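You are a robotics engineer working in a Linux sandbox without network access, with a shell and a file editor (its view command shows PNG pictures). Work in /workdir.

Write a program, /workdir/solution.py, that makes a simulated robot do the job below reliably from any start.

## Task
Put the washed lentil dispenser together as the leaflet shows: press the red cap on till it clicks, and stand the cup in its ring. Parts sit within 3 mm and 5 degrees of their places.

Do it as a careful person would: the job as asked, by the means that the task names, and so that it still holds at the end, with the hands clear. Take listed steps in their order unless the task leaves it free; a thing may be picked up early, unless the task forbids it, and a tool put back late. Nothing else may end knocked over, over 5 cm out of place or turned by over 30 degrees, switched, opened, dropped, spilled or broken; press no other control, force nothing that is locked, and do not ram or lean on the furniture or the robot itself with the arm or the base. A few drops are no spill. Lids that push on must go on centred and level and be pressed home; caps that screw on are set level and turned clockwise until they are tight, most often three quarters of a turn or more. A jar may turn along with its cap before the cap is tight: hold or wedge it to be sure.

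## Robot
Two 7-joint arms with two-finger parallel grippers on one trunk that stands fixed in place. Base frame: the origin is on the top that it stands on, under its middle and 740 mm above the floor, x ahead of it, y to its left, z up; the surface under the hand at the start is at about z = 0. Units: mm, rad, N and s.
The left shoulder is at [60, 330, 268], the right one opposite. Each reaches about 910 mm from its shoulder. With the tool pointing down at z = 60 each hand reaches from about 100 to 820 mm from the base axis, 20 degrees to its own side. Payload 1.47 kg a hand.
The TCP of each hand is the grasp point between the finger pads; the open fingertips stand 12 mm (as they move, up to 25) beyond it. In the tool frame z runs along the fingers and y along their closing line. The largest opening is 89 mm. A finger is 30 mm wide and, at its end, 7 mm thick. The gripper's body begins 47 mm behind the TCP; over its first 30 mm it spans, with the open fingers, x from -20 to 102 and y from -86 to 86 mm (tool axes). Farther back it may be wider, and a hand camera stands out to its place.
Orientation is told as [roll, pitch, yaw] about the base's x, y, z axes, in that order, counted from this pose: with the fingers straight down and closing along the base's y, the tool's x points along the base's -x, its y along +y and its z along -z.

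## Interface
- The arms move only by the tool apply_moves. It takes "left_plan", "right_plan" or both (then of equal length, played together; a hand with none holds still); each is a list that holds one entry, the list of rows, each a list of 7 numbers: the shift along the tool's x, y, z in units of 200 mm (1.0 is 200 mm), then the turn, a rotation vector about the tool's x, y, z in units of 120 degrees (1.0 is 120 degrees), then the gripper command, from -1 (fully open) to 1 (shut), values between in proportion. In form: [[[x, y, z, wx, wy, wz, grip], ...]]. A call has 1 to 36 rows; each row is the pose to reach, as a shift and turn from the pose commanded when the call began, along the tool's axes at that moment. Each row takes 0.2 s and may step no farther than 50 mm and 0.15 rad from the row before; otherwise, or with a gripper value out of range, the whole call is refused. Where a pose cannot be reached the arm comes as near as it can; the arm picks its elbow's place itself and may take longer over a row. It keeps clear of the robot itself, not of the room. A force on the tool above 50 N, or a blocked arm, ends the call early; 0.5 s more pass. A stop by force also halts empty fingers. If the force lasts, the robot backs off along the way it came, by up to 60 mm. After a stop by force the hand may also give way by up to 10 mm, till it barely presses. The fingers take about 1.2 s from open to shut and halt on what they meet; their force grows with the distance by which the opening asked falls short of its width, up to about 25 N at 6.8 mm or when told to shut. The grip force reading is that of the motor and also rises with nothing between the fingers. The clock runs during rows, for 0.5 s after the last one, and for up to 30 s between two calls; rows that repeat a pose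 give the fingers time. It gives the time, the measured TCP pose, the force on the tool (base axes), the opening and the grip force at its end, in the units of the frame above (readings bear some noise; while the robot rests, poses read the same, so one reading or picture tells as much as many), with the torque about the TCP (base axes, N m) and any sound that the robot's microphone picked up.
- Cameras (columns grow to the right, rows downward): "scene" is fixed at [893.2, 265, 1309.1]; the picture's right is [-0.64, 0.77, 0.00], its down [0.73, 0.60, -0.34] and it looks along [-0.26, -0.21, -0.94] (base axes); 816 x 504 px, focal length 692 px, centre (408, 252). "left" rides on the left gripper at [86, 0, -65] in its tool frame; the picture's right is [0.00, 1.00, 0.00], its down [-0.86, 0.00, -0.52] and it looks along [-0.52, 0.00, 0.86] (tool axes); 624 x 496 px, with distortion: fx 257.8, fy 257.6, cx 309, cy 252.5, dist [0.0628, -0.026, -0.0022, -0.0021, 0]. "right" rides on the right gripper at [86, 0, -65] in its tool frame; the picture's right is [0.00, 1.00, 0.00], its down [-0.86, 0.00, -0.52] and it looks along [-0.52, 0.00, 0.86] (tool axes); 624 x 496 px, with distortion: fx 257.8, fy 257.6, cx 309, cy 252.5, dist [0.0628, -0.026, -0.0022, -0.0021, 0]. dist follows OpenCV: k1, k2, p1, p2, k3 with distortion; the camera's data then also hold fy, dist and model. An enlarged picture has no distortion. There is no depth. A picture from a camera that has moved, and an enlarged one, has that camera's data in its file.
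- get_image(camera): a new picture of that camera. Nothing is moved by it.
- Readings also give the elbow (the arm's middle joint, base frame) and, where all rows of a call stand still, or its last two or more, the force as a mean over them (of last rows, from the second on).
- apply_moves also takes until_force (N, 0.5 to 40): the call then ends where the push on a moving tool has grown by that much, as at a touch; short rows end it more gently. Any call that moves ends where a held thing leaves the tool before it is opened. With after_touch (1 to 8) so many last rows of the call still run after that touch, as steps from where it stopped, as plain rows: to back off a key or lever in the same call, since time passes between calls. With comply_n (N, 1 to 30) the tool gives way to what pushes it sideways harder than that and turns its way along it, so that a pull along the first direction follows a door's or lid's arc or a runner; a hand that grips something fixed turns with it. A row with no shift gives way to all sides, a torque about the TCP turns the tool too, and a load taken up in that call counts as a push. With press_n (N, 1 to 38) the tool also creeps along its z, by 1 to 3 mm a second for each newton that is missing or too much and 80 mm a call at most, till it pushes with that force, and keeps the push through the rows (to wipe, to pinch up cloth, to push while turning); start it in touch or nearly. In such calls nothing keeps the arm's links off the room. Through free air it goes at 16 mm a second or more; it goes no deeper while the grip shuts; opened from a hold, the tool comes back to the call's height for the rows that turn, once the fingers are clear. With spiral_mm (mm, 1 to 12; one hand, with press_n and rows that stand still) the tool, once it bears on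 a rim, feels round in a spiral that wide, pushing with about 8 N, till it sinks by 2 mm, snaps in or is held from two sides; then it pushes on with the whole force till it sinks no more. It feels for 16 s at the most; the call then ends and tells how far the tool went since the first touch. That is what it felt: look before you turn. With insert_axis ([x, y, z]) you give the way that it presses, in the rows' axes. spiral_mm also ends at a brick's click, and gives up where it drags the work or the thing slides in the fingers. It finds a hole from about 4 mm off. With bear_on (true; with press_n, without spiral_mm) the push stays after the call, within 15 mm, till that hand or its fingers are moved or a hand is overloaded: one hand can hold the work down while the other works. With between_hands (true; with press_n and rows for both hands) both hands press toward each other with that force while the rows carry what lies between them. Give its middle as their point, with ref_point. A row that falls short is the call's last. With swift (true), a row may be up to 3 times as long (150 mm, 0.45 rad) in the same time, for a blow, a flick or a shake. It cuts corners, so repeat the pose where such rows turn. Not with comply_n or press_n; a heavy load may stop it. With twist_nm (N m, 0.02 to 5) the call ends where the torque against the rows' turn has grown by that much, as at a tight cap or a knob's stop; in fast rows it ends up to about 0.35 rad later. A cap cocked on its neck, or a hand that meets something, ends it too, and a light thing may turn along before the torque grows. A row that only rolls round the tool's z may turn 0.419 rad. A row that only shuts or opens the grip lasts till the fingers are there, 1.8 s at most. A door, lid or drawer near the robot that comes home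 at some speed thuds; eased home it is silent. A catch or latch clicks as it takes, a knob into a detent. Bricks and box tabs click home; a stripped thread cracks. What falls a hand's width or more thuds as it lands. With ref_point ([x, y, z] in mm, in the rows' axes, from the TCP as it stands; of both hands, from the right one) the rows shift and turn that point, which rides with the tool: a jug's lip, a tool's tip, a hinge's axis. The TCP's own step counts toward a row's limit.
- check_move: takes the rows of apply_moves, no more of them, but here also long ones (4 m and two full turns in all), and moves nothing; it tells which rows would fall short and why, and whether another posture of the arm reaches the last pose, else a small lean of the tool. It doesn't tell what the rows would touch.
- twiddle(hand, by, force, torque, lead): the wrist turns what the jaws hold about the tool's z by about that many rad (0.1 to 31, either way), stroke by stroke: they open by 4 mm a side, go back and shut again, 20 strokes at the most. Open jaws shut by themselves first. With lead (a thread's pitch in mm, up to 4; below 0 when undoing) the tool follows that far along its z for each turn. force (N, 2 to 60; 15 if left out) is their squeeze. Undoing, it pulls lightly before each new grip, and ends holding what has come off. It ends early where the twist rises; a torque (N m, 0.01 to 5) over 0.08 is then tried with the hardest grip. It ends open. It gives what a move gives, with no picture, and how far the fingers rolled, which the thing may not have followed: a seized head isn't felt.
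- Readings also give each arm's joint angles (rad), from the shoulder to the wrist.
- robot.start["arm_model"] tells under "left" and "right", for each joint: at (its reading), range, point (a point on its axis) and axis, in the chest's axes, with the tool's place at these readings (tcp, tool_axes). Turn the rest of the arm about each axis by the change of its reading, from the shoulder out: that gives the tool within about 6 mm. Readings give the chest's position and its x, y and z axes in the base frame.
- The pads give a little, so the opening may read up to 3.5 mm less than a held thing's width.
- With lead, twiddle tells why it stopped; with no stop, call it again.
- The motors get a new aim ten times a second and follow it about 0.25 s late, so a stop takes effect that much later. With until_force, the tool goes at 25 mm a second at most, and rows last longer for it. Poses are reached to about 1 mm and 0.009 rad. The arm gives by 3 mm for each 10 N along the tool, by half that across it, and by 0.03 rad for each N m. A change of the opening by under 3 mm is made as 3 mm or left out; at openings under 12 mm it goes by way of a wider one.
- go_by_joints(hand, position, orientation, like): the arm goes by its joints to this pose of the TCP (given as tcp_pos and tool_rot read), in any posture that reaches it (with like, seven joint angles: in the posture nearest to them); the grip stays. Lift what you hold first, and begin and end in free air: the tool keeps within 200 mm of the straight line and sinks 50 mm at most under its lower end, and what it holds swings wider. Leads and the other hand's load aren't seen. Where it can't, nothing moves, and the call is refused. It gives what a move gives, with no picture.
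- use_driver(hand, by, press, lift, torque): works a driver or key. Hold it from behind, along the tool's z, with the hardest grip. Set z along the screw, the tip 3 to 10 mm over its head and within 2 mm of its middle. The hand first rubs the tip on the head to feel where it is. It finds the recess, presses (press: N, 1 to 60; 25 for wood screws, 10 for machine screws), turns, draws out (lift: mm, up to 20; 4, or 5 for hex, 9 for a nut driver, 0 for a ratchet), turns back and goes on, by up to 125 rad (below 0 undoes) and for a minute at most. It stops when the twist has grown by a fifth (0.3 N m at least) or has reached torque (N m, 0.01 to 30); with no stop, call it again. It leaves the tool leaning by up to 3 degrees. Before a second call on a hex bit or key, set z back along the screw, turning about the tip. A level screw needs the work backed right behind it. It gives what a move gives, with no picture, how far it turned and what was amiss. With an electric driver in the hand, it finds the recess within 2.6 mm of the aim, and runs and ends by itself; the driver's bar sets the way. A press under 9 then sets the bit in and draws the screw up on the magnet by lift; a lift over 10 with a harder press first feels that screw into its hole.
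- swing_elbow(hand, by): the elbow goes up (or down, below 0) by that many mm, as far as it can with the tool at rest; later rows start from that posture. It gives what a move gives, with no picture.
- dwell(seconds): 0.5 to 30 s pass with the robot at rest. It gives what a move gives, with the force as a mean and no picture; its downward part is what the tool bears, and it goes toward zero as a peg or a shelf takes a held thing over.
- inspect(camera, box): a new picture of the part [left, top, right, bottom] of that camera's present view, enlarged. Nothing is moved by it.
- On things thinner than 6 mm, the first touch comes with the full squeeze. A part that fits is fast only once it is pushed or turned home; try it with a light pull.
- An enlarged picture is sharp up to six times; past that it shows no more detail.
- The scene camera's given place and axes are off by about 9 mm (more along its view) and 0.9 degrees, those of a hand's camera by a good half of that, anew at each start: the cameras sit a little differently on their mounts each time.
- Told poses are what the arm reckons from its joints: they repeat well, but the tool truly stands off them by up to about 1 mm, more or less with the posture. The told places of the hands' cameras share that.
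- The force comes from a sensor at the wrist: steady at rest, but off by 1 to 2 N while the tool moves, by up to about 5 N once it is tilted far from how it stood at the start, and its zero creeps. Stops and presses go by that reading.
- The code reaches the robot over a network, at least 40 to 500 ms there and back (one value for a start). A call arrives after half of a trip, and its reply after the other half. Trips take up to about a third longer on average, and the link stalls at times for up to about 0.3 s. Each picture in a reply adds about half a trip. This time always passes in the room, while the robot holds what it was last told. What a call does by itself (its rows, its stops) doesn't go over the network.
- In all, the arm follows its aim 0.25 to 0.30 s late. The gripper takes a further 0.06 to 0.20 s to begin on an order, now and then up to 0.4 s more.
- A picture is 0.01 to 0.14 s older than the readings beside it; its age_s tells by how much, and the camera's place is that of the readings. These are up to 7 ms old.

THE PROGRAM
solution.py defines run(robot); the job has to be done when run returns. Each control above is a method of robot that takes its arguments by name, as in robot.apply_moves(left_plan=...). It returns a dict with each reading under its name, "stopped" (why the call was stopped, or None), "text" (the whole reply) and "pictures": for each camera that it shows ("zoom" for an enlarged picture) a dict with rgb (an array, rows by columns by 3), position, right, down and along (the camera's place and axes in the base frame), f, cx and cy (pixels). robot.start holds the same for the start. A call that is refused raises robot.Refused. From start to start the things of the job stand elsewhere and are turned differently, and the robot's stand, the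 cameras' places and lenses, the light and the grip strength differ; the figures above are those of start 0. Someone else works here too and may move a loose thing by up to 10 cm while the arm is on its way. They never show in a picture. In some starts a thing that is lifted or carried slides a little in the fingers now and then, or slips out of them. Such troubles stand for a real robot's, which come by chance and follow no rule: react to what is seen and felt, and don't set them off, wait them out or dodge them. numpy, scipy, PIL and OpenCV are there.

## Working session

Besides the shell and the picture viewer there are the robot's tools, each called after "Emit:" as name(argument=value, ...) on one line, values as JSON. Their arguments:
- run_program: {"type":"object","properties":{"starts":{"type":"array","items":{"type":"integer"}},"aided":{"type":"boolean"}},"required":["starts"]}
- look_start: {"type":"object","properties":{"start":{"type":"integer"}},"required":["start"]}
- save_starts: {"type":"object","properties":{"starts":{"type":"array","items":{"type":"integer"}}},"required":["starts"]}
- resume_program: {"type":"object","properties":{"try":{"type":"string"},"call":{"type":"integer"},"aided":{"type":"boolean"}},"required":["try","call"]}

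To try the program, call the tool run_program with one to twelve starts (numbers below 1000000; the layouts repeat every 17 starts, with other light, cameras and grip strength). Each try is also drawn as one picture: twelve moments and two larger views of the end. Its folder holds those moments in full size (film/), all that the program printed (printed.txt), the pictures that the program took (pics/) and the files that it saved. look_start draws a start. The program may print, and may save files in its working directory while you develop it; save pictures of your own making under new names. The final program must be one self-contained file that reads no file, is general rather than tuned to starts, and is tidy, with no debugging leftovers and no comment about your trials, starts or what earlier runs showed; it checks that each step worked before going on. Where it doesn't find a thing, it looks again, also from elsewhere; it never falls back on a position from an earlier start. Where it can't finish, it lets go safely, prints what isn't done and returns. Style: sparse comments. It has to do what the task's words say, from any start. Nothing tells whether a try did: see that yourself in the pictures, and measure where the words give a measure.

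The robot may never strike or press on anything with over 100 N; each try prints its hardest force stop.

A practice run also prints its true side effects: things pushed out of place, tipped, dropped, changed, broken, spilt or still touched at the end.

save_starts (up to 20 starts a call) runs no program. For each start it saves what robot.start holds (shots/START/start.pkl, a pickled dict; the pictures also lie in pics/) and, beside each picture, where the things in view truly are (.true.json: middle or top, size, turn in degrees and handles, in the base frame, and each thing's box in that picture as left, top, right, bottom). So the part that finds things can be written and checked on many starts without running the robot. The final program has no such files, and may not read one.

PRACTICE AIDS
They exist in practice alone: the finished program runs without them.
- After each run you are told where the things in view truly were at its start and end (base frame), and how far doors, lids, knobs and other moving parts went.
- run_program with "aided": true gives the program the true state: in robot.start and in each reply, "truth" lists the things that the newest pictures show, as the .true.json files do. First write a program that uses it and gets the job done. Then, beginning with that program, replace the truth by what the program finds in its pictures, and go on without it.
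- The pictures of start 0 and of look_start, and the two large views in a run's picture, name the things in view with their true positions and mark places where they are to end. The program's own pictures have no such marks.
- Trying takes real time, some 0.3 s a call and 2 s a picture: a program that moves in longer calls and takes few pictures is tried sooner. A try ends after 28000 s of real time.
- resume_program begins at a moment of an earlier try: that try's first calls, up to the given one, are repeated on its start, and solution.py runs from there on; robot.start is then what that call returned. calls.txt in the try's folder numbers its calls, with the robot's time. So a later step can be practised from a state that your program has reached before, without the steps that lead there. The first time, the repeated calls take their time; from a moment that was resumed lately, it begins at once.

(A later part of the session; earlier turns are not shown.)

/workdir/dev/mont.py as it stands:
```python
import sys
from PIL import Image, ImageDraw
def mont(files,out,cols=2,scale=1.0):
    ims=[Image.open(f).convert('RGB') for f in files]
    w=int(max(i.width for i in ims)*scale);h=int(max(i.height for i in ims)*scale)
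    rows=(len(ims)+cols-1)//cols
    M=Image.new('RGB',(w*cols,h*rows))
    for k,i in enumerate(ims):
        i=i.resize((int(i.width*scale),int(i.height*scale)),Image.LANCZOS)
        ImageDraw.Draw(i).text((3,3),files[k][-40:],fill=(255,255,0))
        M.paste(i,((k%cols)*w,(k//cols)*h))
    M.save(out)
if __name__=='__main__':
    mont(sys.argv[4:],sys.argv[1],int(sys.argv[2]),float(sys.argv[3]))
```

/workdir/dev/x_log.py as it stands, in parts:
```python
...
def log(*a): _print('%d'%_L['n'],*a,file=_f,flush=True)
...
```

Emit:
run_program(starts=[10,11], aided=true)

```text
start 10: the program ran to its end; ended at 442 s after 297 calls; force stops 0; side effects: disp cap is still touched; picture: runs/013_start10/film.png
truly, at the start (base frame, mm): dispenser stand middle [471.0, 48.0, 52.0], turned 19.0 degrees; drip tray middle [653.0, -345.0, 20.0], turned -162.0 degrees; wheel housing middle [455.0, 240.0, 49.0], turned 90.0 degrees; paddle wheel middle [456.0, 340.0, 39.0], turned 0.0 degrees; knob axle middle [540.0, 318.0, 28.0], turned 92.0 degrees; lentil hopper middle [368.0, -327.0, 52.0], turned 24.0 degrees; stone sieve middle [569.0, -185.0, 20.0], turned 163.0 degrees; hopper lid middle [637.0, -25.0, 15.0], turned 167.0 degrees; portion cup middle [663.0, 139.0, 24.0], turned 7.0 degrees; axle cap middle [584.0, 231.0, 20.0], turned -179.0 degrees; dispenser leaflet middle [194.0, -13.0, 133.0], turned 90.0 degrees; wheel board middle [525.0, 320.0, 20.0], turned 90.0 degrees; hopper board middle [532.0, -260.0, 5.0], turned 93.0 degrees
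truly, at the end (base frame, mm): dispenser stand middle [471.0, 48.0, 52.0], turned 19.0 degrees; drip tray middle [475.0, 39.0, 25.0], turned 18.0 degrees; wheel housing middle [471.0, 50.0, 129.0], turned 19.0 degrees; paddle wheel middle [472.0, 50.0, 137.0], turned 114.0 degrees; knob axle middle [464.0, 47.0, 137.0], turned 171.0 degrees; lentil hopper middle [368.0, -327.0, 52.0], turned 24.0 degrees; stone sieve middle [569.0, -185.0, 20.0], turned 163.0 degrees; hopper lid middle [637.0, -25.0, 15.0], turned 167.0 degrees; portion cup middle [663.0, 139.0, 24.0], turned 7.0 degrees; axle cap middle [341.0, 341.0, 375.0], turned 85.0 degrees; dispenser leaflet middle [194.0, -13.0, 133.0], turned 90.0 degrees; hopper board middle [532.0, -260.0, 5.0], turned 93.0 degrees; wheel board middle [522.0, 319.0, 20.0], turned 91.0 degrees
tray before release (np.float64(3.0315203935727553), np.float64(0.5421902209068626))
housing before release (np.float64(4.086599525439826), np.float64(0.20268459111711049))
wheel before release (np.float64(0.7341193040420416), np.float64(1.3385231255499113))
axle before release (np.float64(3.120610666607818), np.float64(1.1277664875069842))
<run_path>.Missing: the axle is not where it should be
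calls 297 clock 441.5 cpu 71

start 11: the program ran to its end; ended at 409 s after 301 calls; force stops 0; side effects: disp cap is still touched; picture: runs/013_start11/film.png
truly, at the start (base frame, mm): dispenser stand middle [461.0, -77.0, 52.0], turned -144.0 degrees; drip tray middle [606.0, -497.0, 20.0], turned 46.0 degrees; wheel housing middle [449.0, 167.0, 49.0], turned -145.0 degrees; paddle wheel middle [459.0, 248.0, 39.0], turned -3.0 degrees; knob axle middle [542.0, 222.0, 28.0], turned 88.0 degrees; lentil hopper middle [367.0, -323.0, 53.0], turned 19.0 degrees; stone sieve middle [651.0, -326.0, 20.0], turned 57.0 degrees; hopper lid middle [661.0, -136.0, 15.0], turned -55.0 degrees; portion cup middle [666.0, 308.0, 36.0], turned -125.0 degrees; axle cap middle [582.0, 134.0, 20.0], turned 178.0 degrees; wheel board middle [527.0, 225.0, 20.0], turned 87.0 degrees; dispenser leaflet middle [182.0, -42.0, 133.0], turned 84.0 degrees; hopper board middle [525.0, -360.0, 5.0], turned 90.0 degrees
truly, at the end (base frame, mm): dispenser stand middle [461.0, -77.0, 52.0], turned -144.0 degrees; drip tray middle [456.0, -69.0, 25.0], turned -144.0 degrees; wheel housing middle [463.0, -79.0, 129.0], turned -144.0 degrees; paddle wheel middle [463.0, -79.0, 137.0], turned 126.0 degrees; knob axle middle [458.0, -82.0, 137.0], turned 125.0 degrees; lentil hopper middle [367.0, -323.0, 53.0], turned 19.0 degrees; stone sieve middle [651.0, -326.0, 20.0], turned 57.0 degrees; hopper lid middle [661.0, -136.0, 15.0], turned -55.0 degrees; portion cup middle [667.0, 309.0, 36.0], turned -126.0 degrees; axle cap middle [343.0, 340.0, 375.0], turned 87.0 degrees; dispenser leaflet middle [198.0, -50.0, 133.0], turned 88.0 degrees; hopper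 board middle [525.0, -360.0, 5.0], turned 90.0 degrees; wheel board middle [526.0, 225.0, 20.0], turned 88.0 degrees
tray before release (np.float64(2.6581982886085926), np.float64(1.4087523981690957))
housing before release (np.float64(0.8966585590540047), np.float64(0.36935725974497313))
wheel before release (np.float64(1.5205825217500422), np.float64(0.7410336318077254))
axle before release (np.float64(3.6498912962385384), np.float64(0.9860736223327146))
<run_path>.Missing: the axle is not where it should be
calls 301 clock 408.9 cpu 82
```

```bash
cd /workdir; cat > dev/lg <<'EOF'
#!/bin/bash
# lg RUN FROM TO [pattern]
awk -v a=$2 -v b=$3 '$1+0>=a && $1+0<=b' /workdir/runs/$1/log.txt | grep -E "${4:-.}" | grep -v '^[0-9]* match' | cut -c1-${W:-150}
EOF
chmod +x dev/lg; dev/lg 013_start10 66 300; 
```

```text
68 see tray  q 0.55 seen 0.58 d 0.4,-0.1,0.1|-0.1,-0.1,0 err 0.4,1.1,1.7 y -161.8/-162 t 0.3/0
71 see tray  q 0.52 seen 0.49 d 0.3,-0.3,-0.4|-0.3,0.1,0.1 err 0.6,0.9,1.3 y -161.7/-162 t 0.2/0
75   move right 12 {'until_force': 6} -> 635.6,-289.6,46.7 F -0.4,0.9,-0.1 gap 49.9 
77 see tray  q 0.53 seen 0.42 d 0.3,-0.5,-0.3|-0.3,0.4,0.2 err 1,0.4,1 y -161.5/-162 t 0.4/0
78   move right 1 {} -> 635.6,-289.7,46.8 F -0.4,0,0.4 gap 31.9 
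82 see tray held q 0.53 seen 0.24 d 0.2,1.4,0.3|0.3,-0.3,-0.8 err 0.6,0.9,1.2 y -162.3/-162 t 0.5/0
86 see tray held q 0.44 seen 0.25 d 0.7,-0.6,0.1|0.9,-1.5,0.8 err -1,-1.8,1.4 y 19.8/19 t 1.8/0
87 see stand  q 0.68 seen 0.07 d -1.2,1.9,-0.7|0,0,0 err -0.6,1.5,-1 y 18.9/19 t 0.1/0
93 see tray held q 0.40 seen 0.26 d 0,0.8,0|-1.3,0.8,-0.6 err -0.5,-1,1.4 y 18.0/18 t 1.5/2
93 see stand  q 0.49 seen 0.12 d 0.1,-1.2,0.9|0,0,0.1 err -0.5,0.2,-0.1 y 19.0/19 t 0.1/0
98 see tray held q 0.41 seen 0.24 d -0.4,-0.9,-0.9|0.3,1,1 err 0,-1.8,0.5 y 20.0/19 t 1.3/1
98 see stand  q 0.47 seen 0.12 d 0,-1.1,0.9|0,0,0.2 err -0.6,0.4,-0.1 y 19.1/19 t 0.1/0
103 see tray held q 0.42 seen 0.24 d -0.4,1,-0.2|0.2,0.1,0.2 err -1,-0.5,0.2 y 19.0/18 t 0.1/1
103 see stand  q 0.49 seen 0.12 d 0.1,-1,1.2|0,0,0.1 err -0.5,0.5,0.2 y 19.0/19 t 0.1/0
110   move right 28 {'until_force': 8, 'comply_n': 3} -> 492,-15.2,53.8 F 0.3,-2.8,0.5 gap 31.9 
111   move right 2 {'until_force': 5} -> 492.2,-15,52.2 F 0.2,-3.1,2.2 gap 31.9 
113 see tray held q 0.38 seen 0.25 d 0.8,-0.9,1.1|0.5,0.3,0 err -0.3,-1.4,1.1 y 19.3/18 t 0.3/0
113 see stand  q 0.61 seen 0.10 d 0.7,-1.1,1.6|0,0,-0.1 err 0.1,0.5,0.6 y 18.8/19 t 0.1/0
113 PRINT tray before release (np.float64(3.0315203935727553), np.float64(0.5421902209068626))
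114   move right 1 {} -> 491,-13.5,50.9 F -0.2,0.3,0 gap 49.9 
118 see stand  q 0.56 seen 0.32 d 1,-1.7,0.7|0.1,0,0 err 0.4,-0.2,-0.3 y 18.9/19 t 0.1/0
119 see tray  q 0.52 seen 0.56 d -1,2.6,0|-0.6,0.4,-1 err -0.2,-0.4,1.8 y 18.3/18 t 0.5/0
120 STATE ['tray'] ('tray',)
120 PLAN housing left cost 0.7 grip [ 0.   0.  77.9] z [ 0.  0. -1.] lean 1 DOWN None
123   move left 1 {} -> 350.1,340,397.6 F 0.5,-0.1,-0.1 gap 71.9 
126 see housing  q 0.87 seen 0.48 d -2,0.9,0.6|0,0.8,0.2 err 0.4,-0.1,-0.6 y -90.1/90 t 0.3/0
129 see housing  q 0.88 seen 0.48 d -0.3,0.1,0.1|0,0,0 err 0.2,-0.1,-0.6 y -90.1/90 t 0.3/0
132 see housing  q 0.85 seen 0.48 d 0,0.2,0.1|0,0.1,0 err 0.2,0.1,-0.5 y -90.0/90 t 0.3/0
136   move left 12 {'until_force': 6} -> 455.5,240.2,86.7 F 0.2,0.1,0 gap 71.9 
138 see housing  q 0.75 seen 0.48 d -0.1,0.3,0.1|0,-0.1,0 err 0.1,0.4,-0.3 y -90.0/90 t 0.3/0
139   move left 1 {} -> 455.6,240,86.6 F 0.2,0,0.4 gap 53.9 
143 see housing held q 0.71 seen 0.48 d 0,0,-0.7|-0.1,0.1,0 err -0.3,0.2,-0.3 y -90.0/90 t 0.4/0
146 see housing held q 0.73 seen 0.48 d -0.4,0.3,0.6|0,-0.2,0.2 err 0,0.4,0 y -160.9/19 t 0.4/1
147 see stand  q 0.68 seen 0.21 d 0.3,-1.1,0.4|0,0,-0.4 err 0.7,-1.3,0.1 y 18.5/19 t 0.0/0
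153 see housing held q 0.77 seen 0.48 d 0.2,0.1,0.3|0,0,-0.2 err 0.3,-0.4,-0.1 y -161.3/19 t 0.2/0
153 see stand  q 0.63 seen 0.18 d 0.2,-0.1,0.2|0,0,0 err 0.9,-1.4,0.3 y 18.5/19 t 0.0/0
157   move left 13 {'until_force': 5} -> 471.8,48.5,171.5 F 0.1,0.5,0.6 gap 53.9 stopped in row 13 (left hand): the force on the tool changed by as mu
159 see housing held q 0.77 seen 0.48 d -0.1,0.1,0|0,0,0 err 0.6,0.5,-0.2 y -161.7/18 t 0.1/0
159 see stand  q 0.65 seen 0.18 d 0.1,0.1,0|0,0,0 err 0.9,-1.1,0.1 y 18.5/19 t 0.0/0
159 PRINT housing before release (np.float64(4.086599525439826), np.float64(0.20268459111711049))
160   move left 1 {} -> 471.6,48.1,171.6 F 0.9,0.1,0.1 gap 72.5 
164 see stand  q 0.69 seen 0.19 d 0,-0.2,-0.1|0,0,0 err 0.7,-1.5,0 y 18.5/19 t 0.0/0
165 see housing  q 0.82 seen 0.44 d -0.6,0.2,-5.5|-0.4,0,0.1 err 0,-0.2,-0.8 y -161.6/19 t 0.3/0
165 STATE ['tray', 'housing'] ('housing',)
165 PLAN wheel left cost 0.7 grip [ 0.   0.  36.5] z [ 0.  0. -1.] lean 7 DOWN None
166   move left 1 {} -> 472.1,48,256.6 F 0.4,0,-0.4 gap 16.4 
169 see wheel  q 0.69 seen 0.68 d -0.7,0.7,2|0.4,0.2,0.2 err 0.4,0.2,0 y 89.9/0 t 7.5/90
172 see wheel  q 0.71 seen 0.65 d 0,0.1,-0.5|0.2,-0.1,0 err 0.4,0.3,-0.5 y 89.9/0 t 7.4/90
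175 see wheel  q 0.70 seen 0.67 d 0,0.5,-0.1|-0.1,-0.2,0 err 0.4,0.8,-0.6 y 89.9/0 t 7.2/90
179   move left 12 {'until_force': 6} -> 460.7,340.6,75.1 F 0.3,-0.2,0 gap 16.4 
181 see wheel  q 0.66 seen 0.62 d 0,0.1,0.2|0.2,-0.3,-0.1 err 0.4,0.9,-0.4 y 89.8/0 t 6.9/90
182   move left 1 {} -> 460.6,340.8,75.1 F 0.5,-0.1,-0.1 gap 2.8 
186 see wheel held q 0.73 seen 0.40 d -0.1,0.5,-0.4|-0.2,0.3,-0.5 err 1.2,0.3,-0.4 y 89.3/0 t 7.2/90
189 see wheel held q 0.71 seen 0.43 d 0.8,1.2,0.7|-0.1,-0.5,0 err -0.7,-0.1,-0.5 y -161.7/93 t 0.7/90
190 see stand  q 0.61 seen 0.26 d -0.1,-0.3,-0.6|0,0.1,0.1 err 0.7,-1.7,-0.6 y 18.6/19 t 0.0/0
196 see wheel held q 0.71 seen 0.40 d -0.1,-0.8,-0.2|0,0.2,0 err -0.8,-0.2,-1.2 y -161.6/13 t 0.4/90
196 see housing  q 0.76 seen 0.29 d -0.5,-0.5,0.7|0,-0.1,-0.1 err -0.5,-0.9,-0.6 y -161.6/19 t 0.4/0
201 see wheel held q 0.70 seen 0.42 d -0.1,0.4,-0.1|-0.1,-0.1,0 err -0.3,-0.5,-0.4 y -161.6/-132 t 0.5/90
201 see housing  q 0.76 seen 0.29 d -0.6,-0.2,0.9|0,-0.1,0.1 err -0.6,-0.6,-0.5 y -161.5/19 t 0.3/0
205   move left 36 {'until_force': 5} -> 470.2,48.9,181.8 F 0.4,-0.7,0.1 gap 2.8 
206   move left 6 {'until_force': 5} -> 470.9,48.9,173.8 F 0.3,-0.3,0.1 gap 2.8 
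208 see wheel held q 0.58 seen 0.09 d 0.5,0.1,-0.6|-0.8,1.4,-0.5 err -0.6,0,-1.3 y -162.1/-119 t 1.3/90
208 see housing  q 0.77 seen 0.34 d -0.3,0.3,0.7|0,-0.1,0 err -0.3,-0.1,-0.6 y -161.6/19 t 0.3/0
208 PRINT wheel before release (np.float64(0.7341193040420416), np.float64(1.3385231255499113))
209   move left 1 {} -> 471,49,173.9 F 0.2,0,0.2 gap 16.7 
213 see stand  q 0.64 seen 0.25 d 0.2,-0.3,0.1|0,0,0 err 0.9,-2,-0.5 y 18.6/19 t 0.1/0
214 see wheel  q 0.60 seen 0.40 d -0.1,-0.7,-0.4|0.5,-0.9,0.5 err -0.5,-0.9,-0.7 y -161.6/-70 t 0.5/90
214 STATE ['tray', 'housing', 'wheel'] ('wheel',)
214 PLAN axle left cost 2.0 grip [24.2 -4.4 16.5] z [-0.2  0.3 -1. ] lean 11 DOWN None
215   move left 1 {} -> 470.9,48.4,258.5 F 0.2,-0.3,-0.2 gap 56.1 
218 see axle  q 0.63 seen 0.61 d -1.4,-0.5,2.8|0,7.7,-0.7 err 0.8,-1,-0.9 y 89.9/89 t 3.3/90
221 see axle  q 0.68 seen 0.61 d -0.4,0.4,0.6|0,2,0 err 0.5,-0.6,-0.3 y 89.9/89 t 1.4/90
224 see axle  q 0.70 seen 0.55 d -0.3,-0.2,-0.1|-0.1,0.5,0 err 0.2,-0.8,-0.4 y 89.9/89 t 0.8/90
228   move left 12 {'until_force': 6} -> 544.5,363.4,43.5 F 0.4,-0.1,-0.1 gap 56.1 
230 see axle  q 0.70 seen 0.46 d -0.5,-0.2,-0.1|0,0.2,0 err -0.3,-1,-0.5 y 89.9/89 t 0.7/90
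231   move left 1 {} -> 545.9,364,44.2 F 3,1.1,0.8 gap 39.7 
235 see axle held q 0.69 seen 0.41 d 1.2,0.7,0|1.6,0.2,-1.1 err 0.3,-0.8,-0.4 y 89.1/-31 t 1.7/92
239 see axle held q 0.72 seen 0.41 d 0.7,0.6,-0.2|-0.8,-0.4,0 err 0.7,-1.1,-0.1 y -161.5/111 t 1.4/90
240 see stand  q 0.41 seen 0.32 d 0,0.5,0.1|0,0.1,0.1 err 1,-1.5,-0.4 y 18.7/19 t 0.1/0
246 see axle held q 0.73 seen 0.41 d 0,0.2,-0.1|-0.1,0,0 err 0.6,-0.8,0.5 y -161.9/113 t 0.7/90
246 see housing  q 0.60 seen 0.39 d 0.1,-0.2,1.5|0.2,0,0.1 err 0.5,-0.4,0.3 y -161.4/19 t 0.2/0
251 see axle held q 0.72 seen 0.41 d -0.1,0.1,-0.2|-0.1,-0.1,0 err 1,-0.2,0.4 y -161.4/120 t 0.5/90
251 see housing  q 0.61 seen 0.38 d 0,0,1.4|0.2,0,0.1 err 0.4,-0.3,0.2 y -161.3/19 t 0.2/0
255   move left 36 {'until_force': 5} -> 398.8,29.3,153.7 F 0.6,-0.7,0 gap 37.2 
256   move left 16 {'until_force': 5} -> 419.1,34.8,153.8 F -2.1,-1.2,1.2 gap 37.2 
258 see axle held q 0.67 seen 0.35 d 0.1,0,0.3|0.1,-0.4,-0.2 err 0.7,-0.5,-0.1 y -161.7/100 t 0.2/90
258 see housing  q 0.72 seen 0.25 d 0.9,-0.1,2|-0.1,0.8,-0.3 err 0.8,-0.1,-0.2 y -161.7/19 t 0.9/1
258 PRINT axle before release (np.float64(3.120610666607818), np.float64(1.1277664875069842))
259   move left 1 {} -> 420.1,36,153.5 F 0.6,-0.5,1 gap 56.4 
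263 see stand  q 0.45 seen 0.33 d -0.2,0.2,0.6|0,-0.1,-0.1 err 0.7,-1.3,0.2 y 18.7/19 t 0.1/0
264 see axle  q 0.68 seen 0.41 d -1,-0.6,-1.7|0.3,-1,0.5 err 0.2,-0.8,0.1 y -161.3/171 t 1.3/89
264 STATE ['tray', 'housing', 'wheel', 'axle'] ('axle',)
264 PLAN cap left cost 4.4 grip [-16.5   0.   22.7] z [ 0.  0. -1.] lean 0 DOWN None
265   move left 1 {} -> 397.8,49.2,234.4 F 0.6,-0.5,0.6 gap 36.3 
268 see cap  q 0.76 seen 0.72 d -2.1,1.1,2.1|-0.2,0,1.2 err 0.5,-0.4,-0.3 y 90.7/1 t 0.6/90
271 see cap  q 0.77 seen 0.73 d 0.2,0.2,0.4|0.1,0,0.2 err 0.8,-0.2,0.1 y 90.9/1 t 0.5/90
274 see cap  q 0.80 seen 0.76 d 0,-0.1,-0.1|-0.1,0,0 err 0.8,-0.3,0.1 y 90.8/1 t 0.6/90
278   move left 12 {'until_force': 6} -> 584.9,222.9,43.2 F 0.5,-0.1,0.2 gap 36.3 
280 see cap  q 0.81 seen 0.80 d 0.1,0.4,-0.2|0.2,0,-0.1 err 0.8,0.1,-0.1 y 90.8/1 t 0.3/90
281   move left 1 {} -> 584.6,223,43.2 F -0.7,0,0.4 gap 22.0 
285 see cap held q 0.85 seen 0.61 d 0.4,0.5,-0.3|0.2,0,-0.2 err 0.3,-0.3,-0.4 y 90.6/2 t 0.2/90
288   move right 1 {} -> 350.2,-339.7,397.9 F 0.1,0.4,0.4 gap 0.0 
291 see stand  q 0.46 seen 0.33 d -0.3,0.7,0|0,-0.1,0.1 err 0.3,-0.7,0.1 y 18.8/19 t 0.1/0
292 see axle  q 0.63 seen 0.32 d 0.1,0.4,0|0,0,0.1 err -0.4,0.3,0 y -161.0/171 t 1.4/89
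297 see axle  q 0.00 seen 0.00 d 0,0,0|0,0,0 err -0.4,0.3,0 y -161.0/171 t 1.4/89
297 do SETBACK the axle is not where it should be
297 Traceback (most recent call last):
297 END
```

```bash
cd /workdir; cat dev/t_par.py | head -80; cd runs/013_start10; python ../../dev/mont.py ../../view/m.png 2 1.0 o0251.jpg o0258.jpg o0264.jpg o0292.jpg
```

```text
from data import *
cal=pickle.load(open('cal.pkl','rb'))
def rodloop(s,c,r):
    for k in range(len(c)):
        a,b=c[k-1],c[k];d=unit(b-a)*2
        s.line(a+d,b-d,r);s.line(a+d,b-d,-r)
def tray(a=39.5,y0=-46.5,y1=50.5,h=8.5,r=1.5,zb=1.5,yr=11.3,ro=31.3,ri=28.8,zr=6.3,tx=15.7,t0=-51.8,t1=-48.7,tz=21.7):
    s=Shape();rodloop(s,rect(-a,a,y0,y1,h),r);rodloop(s,rect(-a,a,y0,y1,zb),r)
    s.walls(*[rect(-a-e,a+e,y0-e,y1+e,z) for e in(-r,r) for z in(zb,h)]);s.block(-a,a,y0,y1,0,2)
    s.ring((0,yr,zr),Z,ro);s.ring((0,yr,zr),Z,ri);s.box(-tx,tx,t0,t1,9,tz);return s
def stand(bx=70,by=92.5,zb=12.7,sx=36.2,s0=-37.3,s1=81,zs=103,z1=97.7,hx=23.7,h0=-21.8,h1=27.7,cx=20,c0=62,c1=80,ro=47,ri=41.7,r0=-65.4,r1=44,r2=47,zr=20.7,z0=0.5):
    s=Shape(4);s.loop(square(bx,by,z0),square(bx,by,zb));s.block(-bx,bx,-by,by,z0,zb)
    shelf=[rect(-sx,sx,s0,s1,z) for z in(z1,zs)];hole=[rect(-hx,hx,h0,h1,z) for z in(z1,zs)];s.loop(*shelf,*hole);s.walls(*shelf,*hole);s.box(-cx,cx,c0,c1,zb,z1)
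    for k in(-1,1):
        rail=[np.array([(ro*k,r0,z),(ro*k,r2,z),(ri*k,r2,z),(ri*k,r0+16,z)]) for z in(zb,zr)];s.loop(rail[1]);s.solid(*rail)
    s.box(-ri,ri,r1,r2,zb,zr);return s
def housing(a=27,b=35,ia=23.7,ib=31.7,z0=14,zh=48,rh=5.5):
    s=Shape();low,high,inner=square(a,b,z0),square(a,b,80),square(ia,ib,80);s.loop(low,high,inner);s.join(low,high);s.walls(low,high,inner,square(ia,ib,z0))
    for k in(-1,1): s.ring((a*k,0,zh),X,rh)
    return s
def hopper(ca=30.3,cb=38.3,z0=0,z1=10,z2=36,a=42,i=39.3,la=24,lb=32,zl=10):
    s=Shape(clear=True);L=[square(ca,cb,z0),square(ca,cb,z1),square(a,a,z2),square(a,a,92)];inner=square(i,i,92)
    s.loop(L[0],L[3],inner,square(la,lb,zl));s.join(*L[2:]);s.join(*L[1:3]);s.solid(*L);return s
def sieve(a=44,z1=18,i=35.2,o=37.5,z0=0,p=26.4,w=2,zb=3):
    s=Shape();fl,inner=[square(a,a,z) for z in(z1,21)],square(i,i,21);s.loop(*fl,inner,square(o,o,z0));s.walls(*fl,inner,square(i,i,z1));s.walls(*[square(q,q,z) for q in(i,o) for z in(z0,z1)])
    for x in np.linspace(-p,p,7):
        for k in(-1,1): s.line((x+w*k,-35,zb),(x+w*k,35,zb))
    return s
def lid(a=45,z0=6,z1=10,r=12,h=30,ch=2):
    s=Shape();s.box(-a,a,-a,a,z0,z1);s.pitch=1.5;s.rod(z1*Z,h*Z,r,(0,ch));return s
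def cup(R=25,ri=22,t=2.2,L=75,z0=28,z1=49,zb=0):
    s=Shape(2.5);s.rod(zb*Z,50*Z,R);s.ring(50*Z,Z,ri);s.box(-t,t,-L,-R,z0,z1);return s
def wheel(l=23,r=7,q=3.9,w=18.5,t=1.3,R=28):
    s=Shape(2);s.rod(-l*X,l*X,r)
    for k in(-1,1): s.loop(square(q,q,l*k)[:,::-1]);s.box(-w,w,-t,t,r*k,R*k);s.box(-w,w,r*k,R*k,-t,t)
    return s
def axle(k1=22,R=19,ch=2,q=3.6,x1=-50.5,x2=-55.4,x3=-66.4,pr=2.8,cr=5,cl=3):
    s=Shape(2);s.rod(0*X,k1*X,R,(ch,ch));s.rod(-cl*X,0*X,cr);sh=[square(a,a,x)[:,::-1] for a,x in((q,-cl),(q,x1),(2.4,x2))];s.join(*sh[:2]);s.join(*sh[1:]);s.solid(*sh);s.rod(x3*X,x2*X,pr,(1,0));return s
def cap(l=18,R=11,ch=2,rh=3.1):
    s=Shape(1.2);s.rod(-l*X,0*X,R,(ch,0));s.ring(0*X,X,rh);return s
import inspect
def refine(n,sets,rounds=5,locked=True):
    f=globals()[n];par={k:float(v.default) for k,v in inspect.signature(f).parameters.items()};keys=list(par);p0=np.array(list(par.values()));p=p0.copy()
    for it in range(rounds):
        S=SHAPES[n]=f(*p);Ss=[f(*(p+np.eye(len(p))[k]*1e-3)) for k in range(len(p))];H=np.eye(len(p))*3;g=(p0-p)*3;qs=[]
        for d in sets:
            m=fit(n,d['T'],d['views'],{},d['mm'],d['deg']);T=m.T;qs.append(m.quality);A=[];W=[];R=[];d['fit']=T
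            for v in d['views']:
                e=apply(inv(T),v.eye);P,D,ok=S.outline(e);ok&=v.shows(apply(T,P));Pw=apply(T,P[ok]);off,w,ac=v.edges(Pw,D[ok]@T[:3,:3].T,2.5)
                li=w*np.exp(-.5*(off/[.9,.7,.5,.4,.4,.4][it])**2);sh=li/(li.sum(1,keepdims=True)+.15)*w
                Jp=np.array([(((s.outline(e)[0][ok]-P[ok])@T[:3,:3].T)*ac).sum(1)/1e-3 if len(s.samples)==len(S.samples) else 0*ac[:,0] for s in Ss]).T
                A.append(np.c_[Jp,ac,np.cross(Pw-T[:3,3],ac)]);W.append(sh.sum(1));R.append((sh*off).sum(1))
            A,W,R=map(np.concatenate,(A,W,R));h=A.T@(A*W[:,None]);b=A.T@R;k=len(p)
            pr=np.diag(np.r_[np.ones(3)*d['mm'],np.radians(np.ones(3)*d['deg'])]**-2.);h[k:,k:]+=pr;b[k:]+=pr@difference(T,d['T'])
            K=h[:k,k:]@inv(h[k:,k:]);H+=h[:k,:k]-K@h[k:,:k];g+=b[:k]-K@b[k:]
        p=p+1.4*np.linalg.solve(H,g)
        if it in(0,rounds-1): print(n,'q %.2f'%np.mean(qs),'err',np.mean([difference(d['T'],d['fit'])*[1,1,1,57,57,57] for d in sets],0),np.std([difference(d['T'],d['fit'])*[1,1,1,57,57,57] for d in sets],0))
    print('   ',', '.join('%s=%.1f'%kv for kv in zip(keys,p)))
if __name__=='__main__':
    D={st:load(st) for st in RUNS}
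    for st,(V,tr) in D.items():
        for (s,_),v in V.items(): v.T=v.told@cal[st,s]
    for n in sys.argv[1:]:
        sets=[]
        for st,(V,tr) in D.items():
            t=tr[NAMES[n]];T=true_pose(n,tr)
            if n=='stand': sets+=[dict(T=T,views=[V[s,'cal%d'%k] for k in range(4)],mm=3,deg=1) for s in('left','right')];continue
            if t['tilt'] not in(0,90) or (n=='cup' and t['tilt']): continue
            side='left' if t['centre'][1]>0 else 'right';vs=[V[side,NAMES[n]+str(k)] for k in(0,1) if (side,NAMES[n]+str(k)) in V]
            if n in('wheel','axle'): T=max((fit(n,T@turn(X,a),vs,{},3,5) for a in(-30,-15,0,15,30,45)),key=lambda m:m.quality).T;print(st,'roll %.0f'%np.degrees(np.arctan2(T[2,1],T[2,2])),end=' ')
            if len(vs)==2: sets.append(dict(T=T,views=vs,mm=3,deg=(.3,.3,2) if n not in('wheel','axle','cap') else 2))
        refine(n,sets)
```

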